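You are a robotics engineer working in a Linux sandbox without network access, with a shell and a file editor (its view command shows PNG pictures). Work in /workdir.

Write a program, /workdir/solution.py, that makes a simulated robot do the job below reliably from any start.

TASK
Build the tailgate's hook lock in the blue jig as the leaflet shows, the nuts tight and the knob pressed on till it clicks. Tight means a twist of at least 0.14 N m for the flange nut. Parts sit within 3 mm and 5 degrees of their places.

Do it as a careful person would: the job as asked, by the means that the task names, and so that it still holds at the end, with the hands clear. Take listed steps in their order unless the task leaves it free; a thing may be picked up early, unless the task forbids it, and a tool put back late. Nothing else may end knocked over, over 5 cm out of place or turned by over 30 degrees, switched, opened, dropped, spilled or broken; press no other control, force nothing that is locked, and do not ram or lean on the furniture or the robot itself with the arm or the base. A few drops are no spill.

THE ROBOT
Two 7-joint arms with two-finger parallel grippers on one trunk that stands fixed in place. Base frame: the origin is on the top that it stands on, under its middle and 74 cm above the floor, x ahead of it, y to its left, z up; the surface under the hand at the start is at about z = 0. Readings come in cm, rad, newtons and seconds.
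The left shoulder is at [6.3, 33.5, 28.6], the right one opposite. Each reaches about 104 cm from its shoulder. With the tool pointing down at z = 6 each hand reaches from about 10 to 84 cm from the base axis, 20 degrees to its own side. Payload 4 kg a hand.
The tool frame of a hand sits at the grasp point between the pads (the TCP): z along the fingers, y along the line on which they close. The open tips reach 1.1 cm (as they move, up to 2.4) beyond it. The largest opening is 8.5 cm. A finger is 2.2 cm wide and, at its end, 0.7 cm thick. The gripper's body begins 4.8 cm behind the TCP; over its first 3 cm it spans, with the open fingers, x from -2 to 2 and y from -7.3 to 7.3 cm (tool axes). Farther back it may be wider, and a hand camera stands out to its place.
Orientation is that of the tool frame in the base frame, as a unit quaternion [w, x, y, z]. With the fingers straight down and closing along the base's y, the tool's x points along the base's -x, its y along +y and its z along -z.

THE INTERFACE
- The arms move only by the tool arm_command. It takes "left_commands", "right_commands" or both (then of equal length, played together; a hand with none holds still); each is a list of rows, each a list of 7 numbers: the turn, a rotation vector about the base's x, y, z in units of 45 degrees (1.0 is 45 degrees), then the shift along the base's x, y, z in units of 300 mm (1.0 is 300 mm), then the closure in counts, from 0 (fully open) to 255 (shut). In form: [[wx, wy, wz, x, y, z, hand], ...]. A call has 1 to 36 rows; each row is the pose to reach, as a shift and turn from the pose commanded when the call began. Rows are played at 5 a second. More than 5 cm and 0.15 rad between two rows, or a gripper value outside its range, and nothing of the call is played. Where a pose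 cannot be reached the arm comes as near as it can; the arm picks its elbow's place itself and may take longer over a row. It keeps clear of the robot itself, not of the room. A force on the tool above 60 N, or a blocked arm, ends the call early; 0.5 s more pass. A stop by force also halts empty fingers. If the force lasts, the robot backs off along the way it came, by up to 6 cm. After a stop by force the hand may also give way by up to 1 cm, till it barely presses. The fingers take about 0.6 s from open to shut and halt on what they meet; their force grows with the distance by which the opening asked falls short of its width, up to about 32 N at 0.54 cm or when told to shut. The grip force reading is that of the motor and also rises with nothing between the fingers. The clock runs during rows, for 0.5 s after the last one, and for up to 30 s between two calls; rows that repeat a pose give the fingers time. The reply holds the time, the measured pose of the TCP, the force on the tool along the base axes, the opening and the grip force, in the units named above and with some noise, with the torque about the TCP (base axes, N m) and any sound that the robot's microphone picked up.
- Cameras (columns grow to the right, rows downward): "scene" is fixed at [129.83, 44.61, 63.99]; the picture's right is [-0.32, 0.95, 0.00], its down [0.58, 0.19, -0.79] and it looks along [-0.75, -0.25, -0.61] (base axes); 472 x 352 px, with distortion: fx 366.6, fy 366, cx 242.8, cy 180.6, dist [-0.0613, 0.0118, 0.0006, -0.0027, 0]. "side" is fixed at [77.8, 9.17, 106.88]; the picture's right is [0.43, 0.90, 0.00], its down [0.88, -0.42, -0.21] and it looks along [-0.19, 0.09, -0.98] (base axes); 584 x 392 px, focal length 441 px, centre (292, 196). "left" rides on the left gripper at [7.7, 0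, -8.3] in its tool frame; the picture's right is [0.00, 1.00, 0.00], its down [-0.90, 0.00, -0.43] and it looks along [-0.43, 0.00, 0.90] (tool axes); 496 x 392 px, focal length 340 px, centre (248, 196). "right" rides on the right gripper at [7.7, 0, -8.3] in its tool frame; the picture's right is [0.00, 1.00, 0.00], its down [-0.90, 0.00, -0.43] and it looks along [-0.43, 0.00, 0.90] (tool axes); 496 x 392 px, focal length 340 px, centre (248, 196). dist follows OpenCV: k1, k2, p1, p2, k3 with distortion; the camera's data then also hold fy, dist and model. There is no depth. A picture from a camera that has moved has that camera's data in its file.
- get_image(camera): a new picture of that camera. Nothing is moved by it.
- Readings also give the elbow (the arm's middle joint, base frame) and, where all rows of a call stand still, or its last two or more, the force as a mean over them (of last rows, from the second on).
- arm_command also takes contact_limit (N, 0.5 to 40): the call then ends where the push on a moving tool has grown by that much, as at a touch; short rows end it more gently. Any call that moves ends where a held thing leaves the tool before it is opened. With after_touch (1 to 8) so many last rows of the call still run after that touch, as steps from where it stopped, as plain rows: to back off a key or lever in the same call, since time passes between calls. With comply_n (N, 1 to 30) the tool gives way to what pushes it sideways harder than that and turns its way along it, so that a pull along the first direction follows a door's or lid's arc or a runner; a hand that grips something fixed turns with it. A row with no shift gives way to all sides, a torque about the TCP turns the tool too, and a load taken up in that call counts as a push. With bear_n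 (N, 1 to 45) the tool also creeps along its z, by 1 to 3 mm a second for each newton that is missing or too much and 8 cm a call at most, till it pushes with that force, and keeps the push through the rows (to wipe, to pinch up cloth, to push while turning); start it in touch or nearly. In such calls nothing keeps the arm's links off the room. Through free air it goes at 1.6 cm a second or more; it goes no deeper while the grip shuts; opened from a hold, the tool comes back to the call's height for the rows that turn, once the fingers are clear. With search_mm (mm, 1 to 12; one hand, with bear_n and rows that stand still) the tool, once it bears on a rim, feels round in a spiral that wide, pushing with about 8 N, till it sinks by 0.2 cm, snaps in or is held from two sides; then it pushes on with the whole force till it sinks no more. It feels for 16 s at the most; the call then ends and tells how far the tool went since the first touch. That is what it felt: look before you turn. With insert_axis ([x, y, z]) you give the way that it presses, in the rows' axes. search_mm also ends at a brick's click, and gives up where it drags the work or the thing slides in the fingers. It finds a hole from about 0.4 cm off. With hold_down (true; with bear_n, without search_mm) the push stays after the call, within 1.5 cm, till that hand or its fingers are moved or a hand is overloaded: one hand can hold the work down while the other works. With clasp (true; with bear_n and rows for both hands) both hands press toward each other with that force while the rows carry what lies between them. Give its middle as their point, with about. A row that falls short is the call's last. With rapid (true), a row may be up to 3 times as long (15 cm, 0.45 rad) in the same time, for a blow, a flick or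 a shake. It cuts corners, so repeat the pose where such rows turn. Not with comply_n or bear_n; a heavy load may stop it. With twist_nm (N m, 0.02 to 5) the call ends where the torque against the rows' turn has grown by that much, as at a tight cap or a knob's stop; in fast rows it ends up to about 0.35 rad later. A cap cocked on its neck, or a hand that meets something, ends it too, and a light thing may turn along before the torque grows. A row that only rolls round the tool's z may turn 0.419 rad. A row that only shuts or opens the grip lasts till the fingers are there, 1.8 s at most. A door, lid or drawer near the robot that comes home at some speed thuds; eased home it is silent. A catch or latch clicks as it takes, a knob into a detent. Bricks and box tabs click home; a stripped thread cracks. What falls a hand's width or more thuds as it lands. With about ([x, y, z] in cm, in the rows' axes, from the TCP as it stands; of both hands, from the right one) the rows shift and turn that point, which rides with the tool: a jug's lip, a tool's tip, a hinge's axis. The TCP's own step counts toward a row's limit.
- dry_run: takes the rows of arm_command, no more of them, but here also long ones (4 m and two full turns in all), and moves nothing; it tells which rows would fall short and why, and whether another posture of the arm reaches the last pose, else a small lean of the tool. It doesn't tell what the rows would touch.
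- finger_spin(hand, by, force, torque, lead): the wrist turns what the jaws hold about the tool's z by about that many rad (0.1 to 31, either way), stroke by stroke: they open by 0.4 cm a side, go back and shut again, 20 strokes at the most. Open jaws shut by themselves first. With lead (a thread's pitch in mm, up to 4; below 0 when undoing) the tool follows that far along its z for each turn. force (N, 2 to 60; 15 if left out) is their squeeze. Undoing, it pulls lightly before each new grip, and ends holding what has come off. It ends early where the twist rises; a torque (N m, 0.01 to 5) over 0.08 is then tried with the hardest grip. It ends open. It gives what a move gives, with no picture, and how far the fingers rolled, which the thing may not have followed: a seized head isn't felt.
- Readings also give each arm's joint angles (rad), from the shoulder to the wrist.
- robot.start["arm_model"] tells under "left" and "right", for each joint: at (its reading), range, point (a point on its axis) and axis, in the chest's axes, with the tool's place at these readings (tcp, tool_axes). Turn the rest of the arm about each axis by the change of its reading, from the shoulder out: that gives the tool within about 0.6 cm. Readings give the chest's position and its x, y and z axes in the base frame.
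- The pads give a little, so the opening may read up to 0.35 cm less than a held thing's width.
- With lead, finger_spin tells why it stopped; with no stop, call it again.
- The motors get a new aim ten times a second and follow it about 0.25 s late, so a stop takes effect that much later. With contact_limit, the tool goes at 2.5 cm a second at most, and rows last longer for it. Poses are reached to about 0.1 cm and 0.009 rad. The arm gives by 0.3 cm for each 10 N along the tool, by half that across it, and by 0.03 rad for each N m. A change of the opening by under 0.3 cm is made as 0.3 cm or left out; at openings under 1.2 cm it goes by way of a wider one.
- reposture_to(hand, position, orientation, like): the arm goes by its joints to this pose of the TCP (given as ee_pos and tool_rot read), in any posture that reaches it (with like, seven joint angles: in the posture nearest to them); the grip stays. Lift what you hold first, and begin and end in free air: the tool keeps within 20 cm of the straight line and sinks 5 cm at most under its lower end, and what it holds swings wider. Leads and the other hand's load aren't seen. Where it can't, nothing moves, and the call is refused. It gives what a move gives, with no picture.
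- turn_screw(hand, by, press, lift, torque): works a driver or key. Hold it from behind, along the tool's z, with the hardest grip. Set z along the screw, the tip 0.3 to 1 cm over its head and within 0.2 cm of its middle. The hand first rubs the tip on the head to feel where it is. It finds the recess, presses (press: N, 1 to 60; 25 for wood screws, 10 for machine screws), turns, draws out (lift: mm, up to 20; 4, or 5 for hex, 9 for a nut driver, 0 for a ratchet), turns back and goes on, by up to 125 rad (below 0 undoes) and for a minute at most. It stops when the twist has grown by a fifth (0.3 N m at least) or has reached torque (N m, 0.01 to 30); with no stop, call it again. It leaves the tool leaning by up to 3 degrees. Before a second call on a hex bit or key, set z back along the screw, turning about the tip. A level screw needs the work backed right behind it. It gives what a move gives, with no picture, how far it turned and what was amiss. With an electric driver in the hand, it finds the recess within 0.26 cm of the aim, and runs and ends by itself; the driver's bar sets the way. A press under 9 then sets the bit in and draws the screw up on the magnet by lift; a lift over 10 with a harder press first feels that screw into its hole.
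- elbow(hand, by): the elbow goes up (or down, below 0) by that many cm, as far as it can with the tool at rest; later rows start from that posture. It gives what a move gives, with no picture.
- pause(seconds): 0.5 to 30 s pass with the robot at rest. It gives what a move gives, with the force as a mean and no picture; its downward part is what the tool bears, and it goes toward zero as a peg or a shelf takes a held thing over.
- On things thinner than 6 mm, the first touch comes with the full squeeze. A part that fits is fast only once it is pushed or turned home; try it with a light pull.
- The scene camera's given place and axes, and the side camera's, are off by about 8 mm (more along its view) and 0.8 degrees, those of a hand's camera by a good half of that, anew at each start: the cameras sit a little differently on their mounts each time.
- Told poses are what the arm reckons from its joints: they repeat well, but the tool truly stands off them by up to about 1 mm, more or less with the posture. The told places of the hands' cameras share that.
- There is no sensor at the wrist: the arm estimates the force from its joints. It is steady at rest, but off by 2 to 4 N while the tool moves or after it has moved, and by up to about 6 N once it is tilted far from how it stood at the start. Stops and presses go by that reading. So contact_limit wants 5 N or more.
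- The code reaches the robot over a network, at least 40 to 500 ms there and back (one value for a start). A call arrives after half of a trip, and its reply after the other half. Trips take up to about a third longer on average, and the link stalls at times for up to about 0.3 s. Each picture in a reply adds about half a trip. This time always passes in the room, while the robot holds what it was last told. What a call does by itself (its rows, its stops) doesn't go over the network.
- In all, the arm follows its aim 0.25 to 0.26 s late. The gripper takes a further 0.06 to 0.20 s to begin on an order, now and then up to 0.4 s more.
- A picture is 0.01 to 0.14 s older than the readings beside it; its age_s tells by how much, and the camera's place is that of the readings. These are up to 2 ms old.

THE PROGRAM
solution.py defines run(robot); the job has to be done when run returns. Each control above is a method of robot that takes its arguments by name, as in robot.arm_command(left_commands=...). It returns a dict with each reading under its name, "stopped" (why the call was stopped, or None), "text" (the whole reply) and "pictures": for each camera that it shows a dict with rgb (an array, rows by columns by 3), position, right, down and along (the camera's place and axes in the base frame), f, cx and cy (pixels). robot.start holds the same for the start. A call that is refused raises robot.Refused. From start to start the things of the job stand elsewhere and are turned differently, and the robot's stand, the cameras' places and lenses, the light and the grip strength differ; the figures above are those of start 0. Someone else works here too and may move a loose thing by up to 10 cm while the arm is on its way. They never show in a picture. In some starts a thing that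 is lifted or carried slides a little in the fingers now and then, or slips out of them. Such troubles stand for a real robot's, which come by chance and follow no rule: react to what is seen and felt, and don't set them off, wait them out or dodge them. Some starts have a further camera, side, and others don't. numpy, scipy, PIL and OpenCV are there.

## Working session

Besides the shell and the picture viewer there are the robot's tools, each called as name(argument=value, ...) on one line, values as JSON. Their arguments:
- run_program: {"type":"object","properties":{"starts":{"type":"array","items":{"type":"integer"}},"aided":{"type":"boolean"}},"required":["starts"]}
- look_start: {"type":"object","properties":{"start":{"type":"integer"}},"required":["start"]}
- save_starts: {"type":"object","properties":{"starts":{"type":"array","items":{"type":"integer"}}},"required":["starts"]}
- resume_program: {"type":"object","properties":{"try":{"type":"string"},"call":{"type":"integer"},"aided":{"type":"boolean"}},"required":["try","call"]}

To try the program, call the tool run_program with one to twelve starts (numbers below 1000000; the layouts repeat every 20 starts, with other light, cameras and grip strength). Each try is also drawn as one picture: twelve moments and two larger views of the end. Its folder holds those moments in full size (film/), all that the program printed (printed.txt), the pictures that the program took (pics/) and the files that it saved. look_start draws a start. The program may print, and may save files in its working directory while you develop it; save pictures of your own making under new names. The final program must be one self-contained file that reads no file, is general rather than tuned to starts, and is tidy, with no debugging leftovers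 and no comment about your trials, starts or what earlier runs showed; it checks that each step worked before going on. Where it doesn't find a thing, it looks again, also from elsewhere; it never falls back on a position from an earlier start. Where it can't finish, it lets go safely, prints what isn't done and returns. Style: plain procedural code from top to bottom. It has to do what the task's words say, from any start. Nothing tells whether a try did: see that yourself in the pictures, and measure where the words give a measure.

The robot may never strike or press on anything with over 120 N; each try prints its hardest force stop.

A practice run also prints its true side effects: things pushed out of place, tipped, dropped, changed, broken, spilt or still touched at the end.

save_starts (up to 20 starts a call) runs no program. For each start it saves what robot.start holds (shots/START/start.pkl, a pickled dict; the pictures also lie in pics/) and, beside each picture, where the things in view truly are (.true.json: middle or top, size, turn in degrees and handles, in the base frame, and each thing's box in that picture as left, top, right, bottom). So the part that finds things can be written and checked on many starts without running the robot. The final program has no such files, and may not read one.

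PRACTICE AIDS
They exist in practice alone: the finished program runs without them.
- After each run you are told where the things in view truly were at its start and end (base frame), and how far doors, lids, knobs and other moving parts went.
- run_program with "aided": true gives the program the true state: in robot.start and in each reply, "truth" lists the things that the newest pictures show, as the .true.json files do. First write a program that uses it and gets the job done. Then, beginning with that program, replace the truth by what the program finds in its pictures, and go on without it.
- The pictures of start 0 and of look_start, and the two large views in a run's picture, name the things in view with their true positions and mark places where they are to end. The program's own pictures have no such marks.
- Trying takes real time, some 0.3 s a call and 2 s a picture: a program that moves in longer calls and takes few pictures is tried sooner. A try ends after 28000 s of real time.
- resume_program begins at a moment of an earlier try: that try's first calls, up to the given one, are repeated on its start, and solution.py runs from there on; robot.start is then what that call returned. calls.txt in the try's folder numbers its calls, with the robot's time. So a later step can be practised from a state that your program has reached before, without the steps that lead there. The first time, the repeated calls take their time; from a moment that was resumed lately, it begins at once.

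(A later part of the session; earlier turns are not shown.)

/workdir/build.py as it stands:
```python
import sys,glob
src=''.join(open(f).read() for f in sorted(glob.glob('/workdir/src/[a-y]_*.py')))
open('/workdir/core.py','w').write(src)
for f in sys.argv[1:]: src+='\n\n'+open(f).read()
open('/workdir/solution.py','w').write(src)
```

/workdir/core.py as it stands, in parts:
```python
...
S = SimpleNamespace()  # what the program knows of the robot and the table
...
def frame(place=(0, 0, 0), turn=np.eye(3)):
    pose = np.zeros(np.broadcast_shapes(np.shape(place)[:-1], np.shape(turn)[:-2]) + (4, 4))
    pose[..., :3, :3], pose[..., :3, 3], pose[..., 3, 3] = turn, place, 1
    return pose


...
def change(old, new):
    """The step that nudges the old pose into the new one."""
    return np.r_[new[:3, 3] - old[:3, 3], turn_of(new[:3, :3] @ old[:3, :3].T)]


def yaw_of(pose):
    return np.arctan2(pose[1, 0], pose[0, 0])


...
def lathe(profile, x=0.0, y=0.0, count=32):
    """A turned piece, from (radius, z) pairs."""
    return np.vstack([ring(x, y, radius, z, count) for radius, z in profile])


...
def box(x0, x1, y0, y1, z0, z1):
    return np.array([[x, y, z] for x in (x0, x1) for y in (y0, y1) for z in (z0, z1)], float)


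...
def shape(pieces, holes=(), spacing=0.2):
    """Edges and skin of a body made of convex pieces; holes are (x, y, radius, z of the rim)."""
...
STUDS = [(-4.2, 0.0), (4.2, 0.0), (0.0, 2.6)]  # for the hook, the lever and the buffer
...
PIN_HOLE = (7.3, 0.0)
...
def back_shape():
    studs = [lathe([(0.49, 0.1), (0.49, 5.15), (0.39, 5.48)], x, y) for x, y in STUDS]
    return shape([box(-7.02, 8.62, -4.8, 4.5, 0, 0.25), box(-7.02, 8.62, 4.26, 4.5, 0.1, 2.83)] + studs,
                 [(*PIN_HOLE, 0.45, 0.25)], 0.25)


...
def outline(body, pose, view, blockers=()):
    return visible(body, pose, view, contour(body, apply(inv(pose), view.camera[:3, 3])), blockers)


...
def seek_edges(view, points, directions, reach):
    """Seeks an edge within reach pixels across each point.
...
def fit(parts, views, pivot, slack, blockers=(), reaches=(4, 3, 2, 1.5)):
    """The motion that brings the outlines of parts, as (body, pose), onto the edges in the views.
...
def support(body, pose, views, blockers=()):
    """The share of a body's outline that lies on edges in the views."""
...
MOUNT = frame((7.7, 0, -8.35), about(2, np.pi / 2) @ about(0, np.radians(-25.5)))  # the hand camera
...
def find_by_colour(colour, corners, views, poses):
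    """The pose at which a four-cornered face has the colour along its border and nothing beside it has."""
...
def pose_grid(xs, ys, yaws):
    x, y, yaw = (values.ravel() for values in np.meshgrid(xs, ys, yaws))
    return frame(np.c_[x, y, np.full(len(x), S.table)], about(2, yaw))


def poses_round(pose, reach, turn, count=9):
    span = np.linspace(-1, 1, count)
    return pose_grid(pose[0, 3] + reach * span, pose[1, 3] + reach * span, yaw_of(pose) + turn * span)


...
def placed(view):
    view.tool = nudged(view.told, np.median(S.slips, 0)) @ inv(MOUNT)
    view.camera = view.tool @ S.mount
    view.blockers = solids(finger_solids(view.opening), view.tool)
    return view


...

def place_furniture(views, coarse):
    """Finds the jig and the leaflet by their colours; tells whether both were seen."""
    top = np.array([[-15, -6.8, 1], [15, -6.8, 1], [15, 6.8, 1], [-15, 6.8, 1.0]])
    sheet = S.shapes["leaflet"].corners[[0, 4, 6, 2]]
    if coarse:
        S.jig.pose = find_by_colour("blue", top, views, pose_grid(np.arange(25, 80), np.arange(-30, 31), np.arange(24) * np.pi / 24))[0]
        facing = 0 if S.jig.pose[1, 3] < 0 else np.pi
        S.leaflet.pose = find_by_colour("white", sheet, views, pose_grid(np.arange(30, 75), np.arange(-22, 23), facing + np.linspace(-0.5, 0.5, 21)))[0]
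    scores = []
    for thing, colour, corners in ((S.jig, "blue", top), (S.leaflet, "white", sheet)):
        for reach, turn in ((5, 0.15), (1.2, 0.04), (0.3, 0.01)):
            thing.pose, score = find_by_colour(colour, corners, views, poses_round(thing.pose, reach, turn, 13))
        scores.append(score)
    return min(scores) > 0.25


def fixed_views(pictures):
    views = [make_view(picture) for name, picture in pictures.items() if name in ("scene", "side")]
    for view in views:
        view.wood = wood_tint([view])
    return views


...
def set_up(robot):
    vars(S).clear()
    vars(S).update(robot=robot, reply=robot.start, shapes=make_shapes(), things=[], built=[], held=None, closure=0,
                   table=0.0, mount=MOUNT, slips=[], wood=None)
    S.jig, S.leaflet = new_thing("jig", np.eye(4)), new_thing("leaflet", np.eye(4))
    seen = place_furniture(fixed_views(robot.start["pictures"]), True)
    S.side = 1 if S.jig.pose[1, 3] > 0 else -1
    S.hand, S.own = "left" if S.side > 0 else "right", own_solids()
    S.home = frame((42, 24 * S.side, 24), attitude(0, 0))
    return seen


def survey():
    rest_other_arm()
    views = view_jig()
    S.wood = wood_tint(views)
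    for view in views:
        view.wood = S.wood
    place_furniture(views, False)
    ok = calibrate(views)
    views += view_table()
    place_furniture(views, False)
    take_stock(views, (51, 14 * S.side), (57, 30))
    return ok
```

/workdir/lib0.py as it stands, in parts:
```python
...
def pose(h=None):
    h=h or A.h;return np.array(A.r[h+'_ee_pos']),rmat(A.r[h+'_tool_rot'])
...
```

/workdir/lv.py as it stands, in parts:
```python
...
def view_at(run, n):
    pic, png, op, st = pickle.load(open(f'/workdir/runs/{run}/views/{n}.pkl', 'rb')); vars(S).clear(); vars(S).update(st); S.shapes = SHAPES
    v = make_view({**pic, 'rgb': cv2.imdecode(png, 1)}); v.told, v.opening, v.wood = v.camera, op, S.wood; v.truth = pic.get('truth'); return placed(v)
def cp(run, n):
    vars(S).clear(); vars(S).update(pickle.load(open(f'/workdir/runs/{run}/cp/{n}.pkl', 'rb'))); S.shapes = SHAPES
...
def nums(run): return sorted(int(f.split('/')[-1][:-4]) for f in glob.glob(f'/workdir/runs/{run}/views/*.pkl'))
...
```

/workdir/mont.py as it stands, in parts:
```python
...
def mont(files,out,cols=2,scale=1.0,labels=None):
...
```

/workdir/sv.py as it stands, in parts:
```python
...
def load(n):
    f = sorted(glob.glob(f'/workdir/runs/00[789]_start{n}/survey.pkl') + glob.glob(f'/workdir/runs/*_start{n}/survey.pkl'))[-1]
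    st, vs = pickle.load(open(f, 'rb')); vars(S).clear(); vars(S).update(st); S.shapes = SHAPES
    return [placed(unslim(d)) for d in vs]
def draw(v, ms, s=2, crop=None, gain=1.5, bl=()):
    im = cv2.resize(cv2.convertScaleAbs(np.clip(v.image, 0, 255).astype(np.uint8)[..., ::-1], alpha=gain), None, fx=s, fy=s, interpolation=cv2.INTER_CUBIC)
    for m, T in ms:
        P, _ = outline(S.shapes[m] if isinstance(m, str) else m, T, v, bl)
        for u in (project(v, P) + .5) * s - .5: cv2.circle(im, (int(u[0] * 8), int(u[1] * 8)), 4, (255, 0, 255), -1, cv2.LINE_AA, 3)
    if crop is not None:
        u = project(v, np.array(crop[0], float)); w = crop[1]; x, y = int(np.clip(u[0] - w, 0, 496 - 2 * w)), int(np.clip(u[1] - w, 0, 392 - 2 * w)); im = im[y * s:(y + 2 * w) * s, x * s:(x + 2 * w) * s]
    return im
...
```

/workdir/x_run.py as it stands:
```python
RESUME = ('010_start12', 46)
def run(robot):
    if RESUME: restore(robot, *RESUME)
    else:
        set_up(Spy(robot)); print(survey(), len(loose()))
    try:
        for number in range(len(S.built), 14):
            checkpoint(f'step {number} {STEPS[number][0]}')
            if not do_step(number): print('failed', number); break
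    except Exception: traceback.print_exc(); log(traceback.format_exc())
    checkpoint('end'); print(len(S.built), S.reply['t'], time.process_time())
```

View /workdir/v/a.png

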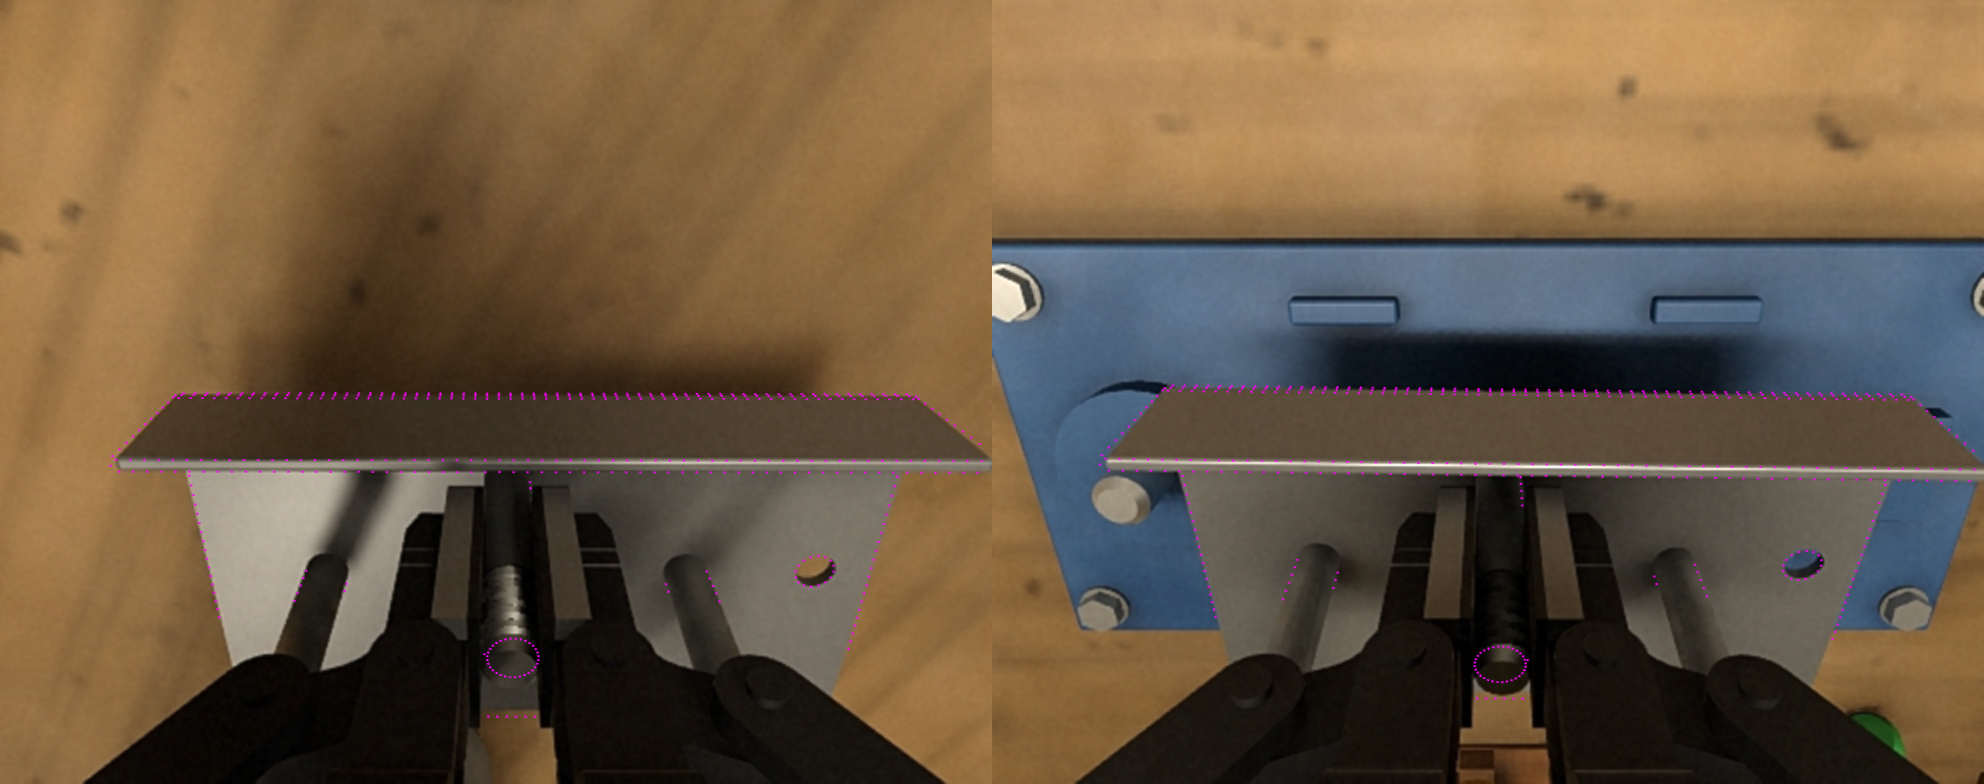

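```bash
cd /workdir && cat > e.py <<'EOF'
exec(open('/workdir/lv.py').read())
import sys
for n in range(19):
    V = load(n); print(n, S.hand, S.jig.pose[:3, 3], f'{yaw_of(S.jig.pose):.4f}', change(MOUNT, S.mount))
run = '010_start12'
V = [view_at(run, n) for n in nums(run)[:8]]
cp(run, 46); V = [placed(v) for v in V]
for v in V:
    m = fit([(S.shapes['jig'], S.jig.pose)], [v], S.jig.pose, (.3, .3, .3, 1e-4, 1e-4, .01))
    print(v.camera[:3, 3], change(S.jig.pose, m @ S.jig.pose), support(S.shapes['jig'], m @ S.jig.pose, [v]))
print(np.array(S.slips))
EOF
python e.py
```

```text
0 left [49.762 15.938 -0.012] 3.1380 [-0.094  0.4   -0.378 -0.007 -0.006 -0.001]
1 right [ 49.727 -15.928  -0.021] 0.0085 [ 0.38  -0.114 -0.255 -0.002 -0.006  0.005]
2 left [50.374 15.914  0.017] -3.1405 [ 0.142 -0.168  0.121  0.004 -0.004 -0.001]
3 right [ 49.727 -15.894  -0.005] -0.0015 [ 0.285  0.006 -0.291  0.009  0.003 -0.009]
4 left [54.695 15.98  -0.01 ] 3.1253 [-0.117  0.115  0.277 -0.005 -0.011  0.005]
5 left [49.772 16.116 -0.015] 3.1341 [-0.218  0.361  0.307 -0.007  0.005 -0.007]
6 left [50.286 16.016  0.021] -3.1328 [ 0.244 -0.185 -0.838 -0.005  0.002 -0.013]
7 left [49.792 16.041 -0.069] 3.1286 [ 0.306  0.266 -0.16   0.    -0.005  0.002]
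8 left [50.247 15.616 -0.02 ] 3.1300 [-0.523 -0.112  0.835  0.008 -0.007  0.007]
9 left [50.296 15.762 -0.067] 3.1391 [ 0.108  0.205  0.862 -0.     0.001 -0.   ]
10 left [50.231 16.12  -0.01 ] -3.1382 [-0.045  0.238 -0.561 -0.009 -0.007  0.006]
11 left [55.358 15.892  0.002] -3.1371 [-0.36  -0.309  0.272  0.004  0.001  0.008]
12 right [ 49.743 -15.818   0.132] 0.0058 [ 0.352 -0.185 -0.221  0.004  0.006  0.001]
13 right [ 49.73  -16.034  -0.023] -0.0022 [ 0.053 -0.197  0.206  0.001  0.003 -0.002]
14 left [50.305 15.787 -0.138] 3.1344 [ 0.428 -0.29  -0.329  0.001 -0.001 -0.005]
15 left [49.849 15.858 -0.073] 3.1406 [ 0.248 -0.087  0.076 -0.006  0.006 -0.001]
16 right [ 49.646 -15.851  -0.032] -0.0022 [-0.517 -0.242  0.986  0.007 -0.003  0.003]
17 right [ 49.836 -15.858  -0.049] -0.0090 [ 0.276  0.443 -0.978  0.     0.    -0.002]
18 left [50.306 15.667 -0.078] 3.1326 [ 0.21   0.015 -0.454  0.006 -0.003  0.008]
[ 38.301 -23.126  20.968] [ 0.248 -0.059 -0.12   0.    -0.     0.002] 0.8233115353865268
[ 63.919 -27.583  26.447] [ 0.192 -0.135  0.004  0.    -0.     0.002] 0.9133270111795477
[ 59.752 -16.085  20.46 ] [ 0.253 -0.113  0.033  0.     0.     0.002] 0.958904109589041
[ 50.816 -15.762  37.38 ] [ 0.242 -0.125 -0.045  0.    -0.     0.004] 0.9700737974658515
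[ 55.63  -10.85   20.735] [ 0.301 -0.146  0.074  0.    -0.     0.003] 0.9015739545906233
[ 42.013 -14.143  20.261] [ 0.302 -0.059  0.037  0.    -0.     0.004] 0.9594922987018237
[ 50.907 -18.146  31.266] [ 0.244 -0.137 -0.026  0.    -0.     0.004] 0.9750422075290808
[ 52.328 -13.108  20.949] [ 0.207 -0.117  0.079 -0.     0.     0.001] 0.9500934328310765
[[ 0.145  0.129  0.019 -0.001 -0.002  0.   ]
 [ 0.162  0.134  0.025 -0.001  0.001 -0.001]
 [ 0.13   0.183 -0.002 -0.001  0.001  0.   ]
 [ 0.114  0.137  0.006 -0.    -0.    -0.   ]
 [ 0.113  0.188 -0.038  0.     0.001 -0.001]
 [ 0.103  0.144  0.04  -0.001 -0.001  0.001]
 [ 0.152  0.132  0.019 -0.001  0.001 -0.001]
 [ 0.166  0.121 -0.008  0.     0.001 -0.001]
 [ 0.107  0.13   0.013 -0.     0.001  0.001]
 [ 0.141  0.153  0.007 -0.001  0.    -0.002]
 [ 0.127  0.14   0.044 -0.001  0.001  0.002]
 [ 0.114  0.148 -0.011 -0.    -0.001 -0.001]
 [ 0.141  0.143  0.023 -0.001 -0.    -0.001]
 [ 0.13   0.135  0.015 -0.001  0.    -0.001]
 [ 0.173  0.169  0.022 -0.002  0.    -0.001]
 [ 0.135  0.165  0.06   0.     0.    -0.002]
 [ 0.151  0.131  0.004 -0.001  0.001 -0.002]
 [ 0.127  0.175  0.026 -0.002 -0.     0.   ]
 [ 0.133  0.166  0.032 -0.001 -0.001 -0.001]
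 [ 0.145  0.133  0.025  0.    -0.001 -0.001]
 [ 0.167  0.163  0.07   0.002  0.001  0.001]
 [ 0.107  0.129  0.048  0.001 -0.001  0.001]]
```

```bash
cd /workdir && cat > tune.py <<'EOF'
exec(open('/workdir/lv.py').read())
def resid(body, pose, views, bl=()):
    o = [seek_edges(v, *outline(body, pose, v, bl), 2.5) for v in views]; off = np.concatenate([x[0] for x in o]); w = np.concatenate([x[2] for x in o])
    return (w * np.exp(-(off / .7) ** 2)).mean()
def tune(make, p0, cases, steps=(.08, .04, .02, .01), keys=None):
    """cases: list of [pose, views, slack, blockers]"""
    def score(p, keep=False):
        body = make(**p); tot = 0
        for c in cases:
            pose = fit([(body, c[0])], c[1], frame(c[0][:3, 3] + (0, 0, 1)), c[2], c[3], reaches=(3, 2, 1.5)) @ c[0]; tot += resid(body, pose, c[1], c[3])
            if keep: c[0] = pose
        return tot / len(cases)
    p = dict(p0); best = score(p, True); print('start', best)
    for st in steps:
        for k in keys or p:
            for d in (st, -st):
                moved = False
                while True:
                    q = {**p, k: p[k] + d}; s = score(q)
                    if s <= best + 5e-4: break
                    p, best, moved = q, score(q, True), True
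                if moved: break
        print(st, round(best, 3), {k: round(v, 3) for k, v in p.items()}, flush=True)
    return p
EOF
cat > e.py <<'EOF'
exec(open('/workdir/tune.py').read())
def back(x0=-7.02, x1=8.62, y0=-4.8, y1=4.5, t=.25, fy=4.26, fh=2.7, fx0=-7.02, fx1=8.62, sr=.49, sh=5.15, tr=.39, th=5.48):
    studs = [lathe([(sr, 0.1), (sr, sh), (tr, th)], x, y) for x, y in STUDS]
    return shape([box(x0, x1, y0, y1 - .01, 0, t), box(fx0, fx1, fy, y1, 0.0, fh)] + studs, [(*PIN_HOLE, 0.45, t)], 0.25)
import inspect
p0 = {k: v.default for k, v in inspect.signature(back).parameters.items()}
cases = []
run = '013_start12'; N = nums(run)
prev = None
for n in N:
    v = view_at(run, n); th = [t for t in S.things if t.kind == 'back plate'][0]
    if S.held is not None:
        if prev != 'held': cases.append([v.tool @ S.grip, [v], (.2, .2, .2, .03, .03, .03), ()])
        prev = 'held'
    else:
        if prev not in (None, 'held'): cases.append([th.pose, [prev, v], (.3, .3, .1, .005, .005, .03), ()]); prev = None
        else: prev = v
print(len(cases))
for c in cases: c[0] = fit([(back(), c[0])], c[1], c[0], c[2], reaches=(8, 5, 3, 2)) @ c[0]
p = tune(back, p0, cases[:12], (.06, .03))
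body = back(**p)
mont([draw(c[1][0], [(body, c[0])], 2, None, 1.3) for c in (cases[1], cases[3], cases[9], cases[11])], 'v/a.png', 2)
EOF
time python e.py
```

```text
13
start 0.7309693498927458
0.06 0.756 {'x0': -7.02, 'x1': 8.62, 'y0': -4.8, 'y1': 4.5, 't': 0.25, 'fy': 4.26, 'fh': 2.58, 'fx0': -6.96, 'fx1': 8.56, 'sr': 0.49, 'sh': 5.15, 'tr': 0.39, 'th': 5.48}
0.03 0.772 {'x0': -6.99, 'x1': 8.62, 'y0': -4.8, 'y1': 4.5, 't': 0.28, 'fy': 4.26, 'fh': 2.52, 'fx0': -6.96, 'fx1': 8.53, 'sr': 0.49, 'sh': 5.15, 'tr': 0.39, 'th': 5.48}
real	0m22.647s
user	0m22.859s
sys	0m0.076s
```

View /workdir/v/a.png

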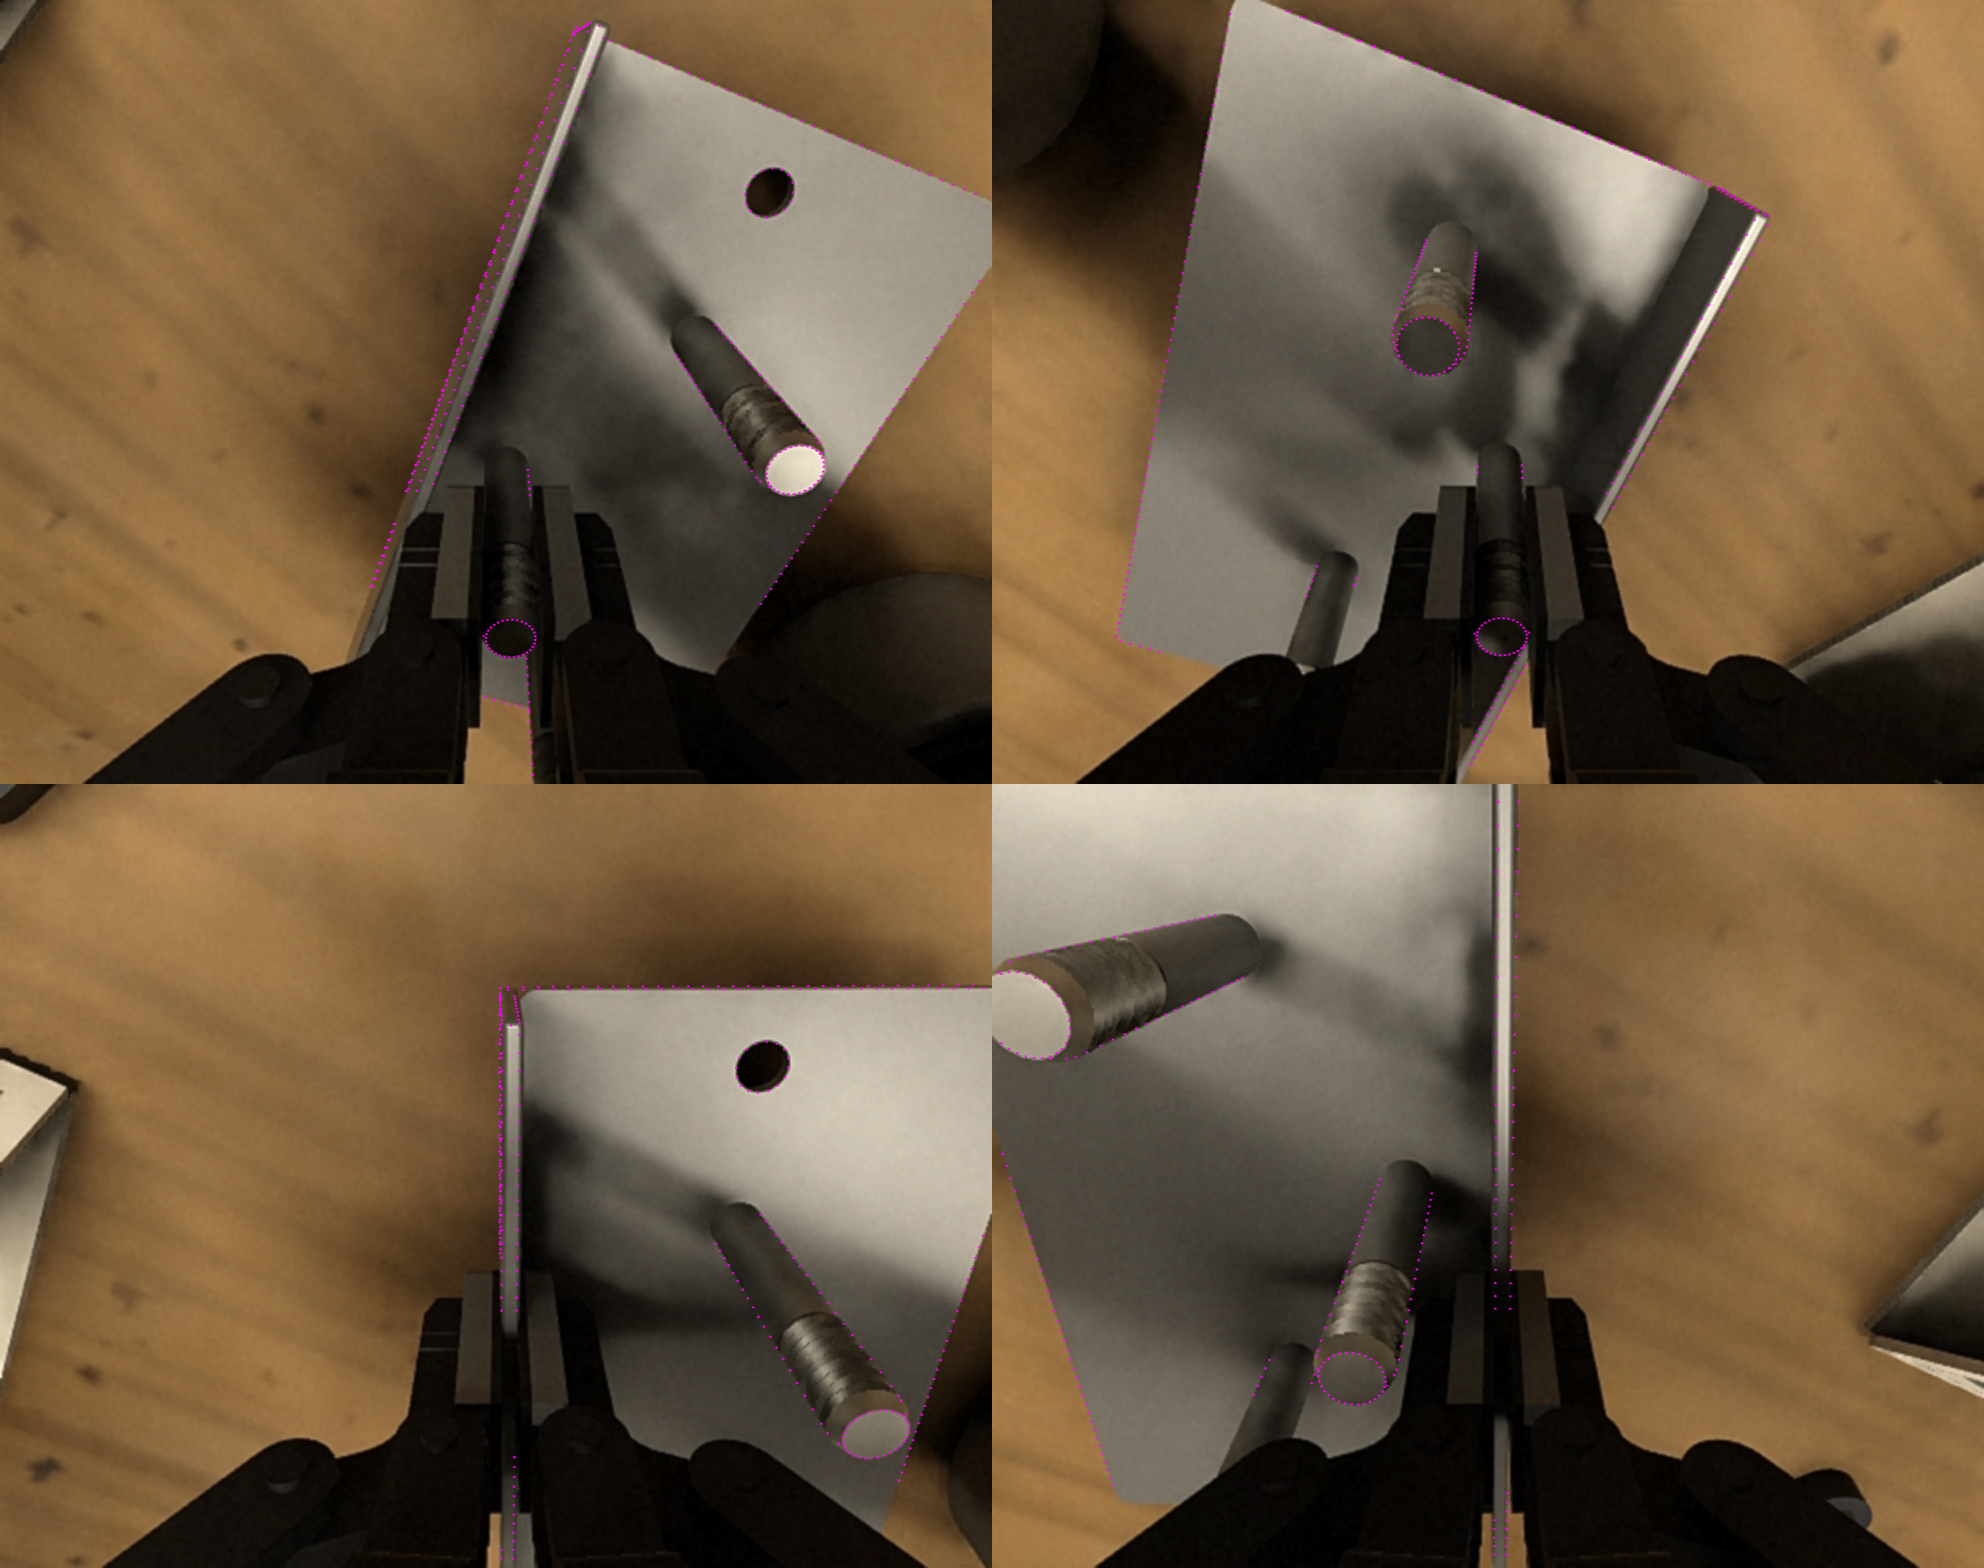

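```bash
cd /workdir && cat > ed.py <<'EOF'
def sub(f, a, b):
    f = '/workdir/' + (f if f.endswith('.py') else [g for g in __import__('glob').glob('src/' + f + '_*.py', root_dir='/workdir')][0])
    s = open(f).read(); assert s.count(a) == 1, (f, s.count(a), a); open(f, 'w').write(s.replace(a, b))
def redef(f, text):
    """replace a top-level def by name"""
    import re
    f = '/workdir/' + [g for g in __import__('glob').glob('src/' + f + '_*.py', root_dir='/workdir')][0]
    name = re.match(r'def (\w+)', text.strip()).group(1); s = open(f).read()
    m = re.search(r'^def ' + name + r'\(.*?(?=\n\n\n|\n*\Z)', s, re.S | re.M); assert m, name
    open(f, 'w').write(s[:m.start()] + text.strip() + s[m.end():])
EOF
python - <<'EOF'
from ed import *
sub('b', "box(-7.02, 8.62, -4.8, 4.5, 0, 0.25), box(-7.02, 8.62, 4.26, 4.5, 0.1, 2.83)", "box(-7, 8.61, -4.8, 4.49, 0, 0.25), box(-6.96, 8.56, 4.26, 4.5, 0, 2.56)")
redef('e', '''
def find_roughly(thing, colour, corners, views, poses=None):
    """Places a thing by the colour of a four-cornered face, at or near its known pose; tells whether it was seen."""
    if poses is not None:
        thing.pose = find_by_colour(colour, corners, views, poses)[0]
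    for reach, turn in ((5, 0.15), (1.2, 0.04), (0.3, 0.01)):
        thing.pose, score = find_by_colour(colour, corners, views, poses_round(thing.pose, reach, turn, 13))
    return score > 0.25
'''.replace('find_roughly', 'place_furniture'))
sub('e', 'def place_furniture(', 'def find_roughly(')
sub('e', 'def fixed_views(', '''def find_jig(views, poses=None):
    return find_roughly(S.jig, "blue", box(-15, 15, -6.8, 6.8, 0, 1)[[1, 5, 7, 3]], views, poses)


def find_leaflet(views, poses=None):
    return find_roughly(S.leaflet, "white", S.shapes["leaflet"].corners[[0, 4, 6, 2]], views, poses)


def fixed_views(''')
sub('r', '''    seen = place_furniture(fixed_views(robot.start["pictures"]), True)
    S.side = 1 if S.jig.pose[1, 3] > 0 else -1
''', '''    views = fixed_views(robot.start["pictures"])
    seen = find_jig(views, pose_grid(np.arange(25, 80), np.arange(-30, 31), np.arange(24) * np.pi / 24))
    S.side = 1 if S.jig.pose[1, 3] > 0 else -1
    facings = np.pi * (S.side > 0) + np.linspace(-0.5, 0.5, 21)
    seen = find_leaflet(views, pose_grid(np.arange(30, 75), np.arange(-22, 23), facings)) and seen
''')
sub('r', '''    place_furniture(views, False)
    ok =''', '''    find_jig(views)
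    ok =''')
sub('r', '''    place_furniture(views, False)
''', '''    find_leaflet(views)
''')
sub('x_run.py', "RESUME = ('010_start12', 46)", "RESUME = None")
EOF
python build.py dev.py x_run.py
```

```text
(no output)
```

run_program(starts=[12,8], aided=true)

```text
start 12: the program ran to its end; ended at 197 s after 118 calls; force stops 0; side effects: hl bush0 is still touched; picture: runs/016_start12/film.png
truly, at the start (base frame, cm): back plate middle [14.2, 0.6, 2.8], turned -62.0 degrees; lock hook middle [22.8, -28.0, 0.5], turned 33.0 degrees; lock lever middle [31.6, -7.0, 1.4], turned 60.0 degrees; link bar middle [37.8, -31.1, 0.4], turned 81.0 degrees; pivot bush middle [53.5, -26.1, 1.7], turned -173.0 degrees; thrust washer middle [49.0, -31.5, 1.4], turned 0.0 degrees; spacer collar middle [98.9, -7.8, 0.9], turned -48.0 degrees; link pin middle [72.5, -33.0, 3.9], turned 0.0 degrees; pivot bush middle [76.8, -28.0, 1.7], turned -122.0 degrees; thrust washer middle [54.8, -31.0, 1.4], turned 1.0 degrees; spacer collar middle [79.8, -23.5, 0.9], turned 58.0 degrees; link pin middle [78.0, -33.0, 3.9], turned 0.0 degrees; rubber buffer middle [60.9, -1.3, 1.7], turned 156.0 degrees; cover plate middle [85.5, -8.3, 1.2], turned -118.0 degrees; safety pin middle [65.2, -30.2, 0.8], turned -153.0 degrees; flange nut middle [70.8, -10.3, 0.7], turned 91.0 degrees
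truly, at the end (base frame, cm): back plate middle [50.8, -15.9, 3.8], turned 0.0 degrees; lock hook middle [22.8, -28.0, 0.5], turned 33.0 degrees; lock lever middle [31.6, -7.0, 1.4], turned 60.0 degrees; link bar middle [37.8, -31.1, 0.4], turned 81.0 degrees; pivot bush middle [45.9, -15.7, 6.4], turned 180.0 degrees; thrust washer middle [49.0, -31.5, 1.4], turned 0.0 degrees; spacer collar middle [98.9, -7.8, 0.9], turned -48.0 degrees; link pin middle [72.5, -33.0, 3.9], turned 0.0 degrees; pivot bush middle [76.8, -28.0, 1.7], turned -122.0 degrees; thrust washer middle [54.8, -31.0, 1.4], turned 1.0 degrees; spacer collar middle [79.8, -23.5, 0.9], turned 58.0 degrees; link pin middle [78.0, -33.0, 3.9], turned 0.0 degrees; rubber buffer middle [50.0, -13.2, 3.0], turned -68.0 degrees; cover plate middle [85.5, -8.3, 1.2], turned -118.0 degrees; safety pin middle [65.2, -30.2, 0.8], turned -153.0 degrees; flange nut middle [70.8, -10.3, 0.7], turned 91.0 degrees
True 20
failed 2
2 197.3 23.601094765

start 8: the program ran to its end; ended at 267 s after 144 calls; force stops 0; side effects: hl bush0 is still touched; picture: runs/016_start8/film.png
truly, at the start (base frame, cm): back plate middle [81.0, 0.5, 2.8], turned -74.0 degrees; lock hook middle [78.1, 19.4, 0.5], turned 141.0 degrees; lock lever middle [93.3, 25.5, 1.4], turned 158.0 degrees; link bar middle [62.2, 33.8, 0.4], turned 161.0 degrees; pivot bush middle [13.5, 5.3, 1.7], turned -13.0 degrees; thrust washer middle [51.0, 31.5, 1.4], turned 180.0 degrees; spacer collar middle [37.0, 35.9, 0.9], turned 124.0 degrees; pivot bush middle [29.2, 28.2, 1.7], turned -173.0 degrees; thrust washer middle [44.5, 32.0, 1.4], turned -176.0 degrees; spacer collar middle [18.8, 23.5, 0.9],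 turned 154.0 degrees; rubber buffer middle [11.9, 19.3, 1.7], turned -118.0 degrees; cover plate middle [24.3, 12.5, 1.2], turned -173.0 degrees; safety pin middle [20.1, -7.1, 0.8], turned 36.0 degrees; flange nut middle [6.7, 12.7, 0.7], turned -100.0 degrees; flange nut middle [23.7, 0.0, 0.7], turned 34.0 degrees; flange nut middle [27.2, 23.5, 0.7], turned -169.0 degrees
truly, at the end (base frame, cm): back plate middle [49.2, 15.8, 3.8], turned -180.0 degrees; lock hook middle [78.1, 19.4, 0.5], turned 141.0 degrees; lock lever middle [93.3, 25.5, 1.4], turned 158.0 degrees; link bar middle [62.2, 33.8, 0.4], turned 161.0 degrees; pivot bush middle [45.8, 15.6, 6.3], turned 21.0 degrees; thrust washer middle [51.0, 31.5, 1.4], turned 180.0 degrees; spacer collar middle [37.0, 35.9, 0.9], turned 124.0 degrees; pivot bush middle [54.2, 15.8, 3.0], turned 5.0 degrees; thrust washer middle [44.5, 32.0, 1.4], turned -176.0 degrees; spacer collar middle [18.8, 23.5, 0.9], turned 154.0 degrees; rubber buffer middle [50.0, 13.1, 3.0], turned -140.0 degrees; cover plate middle [24.3, 12.5, 1.2], turned -173.0 degrees; safety pin middle [20.1, -7.1, 0.8], turned 36.0 degrees; flange nut middle [6.7, 12.7, 0.7], turned -100.0 degrees; flange nut middle [23.7, 0.0, 0.7], turned 34.0 degrees; flange nut middle [27.2, 23.5, 0.7], turned -169.0 degrees
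True 21
failed 3
3 266.6 25.191092428
```

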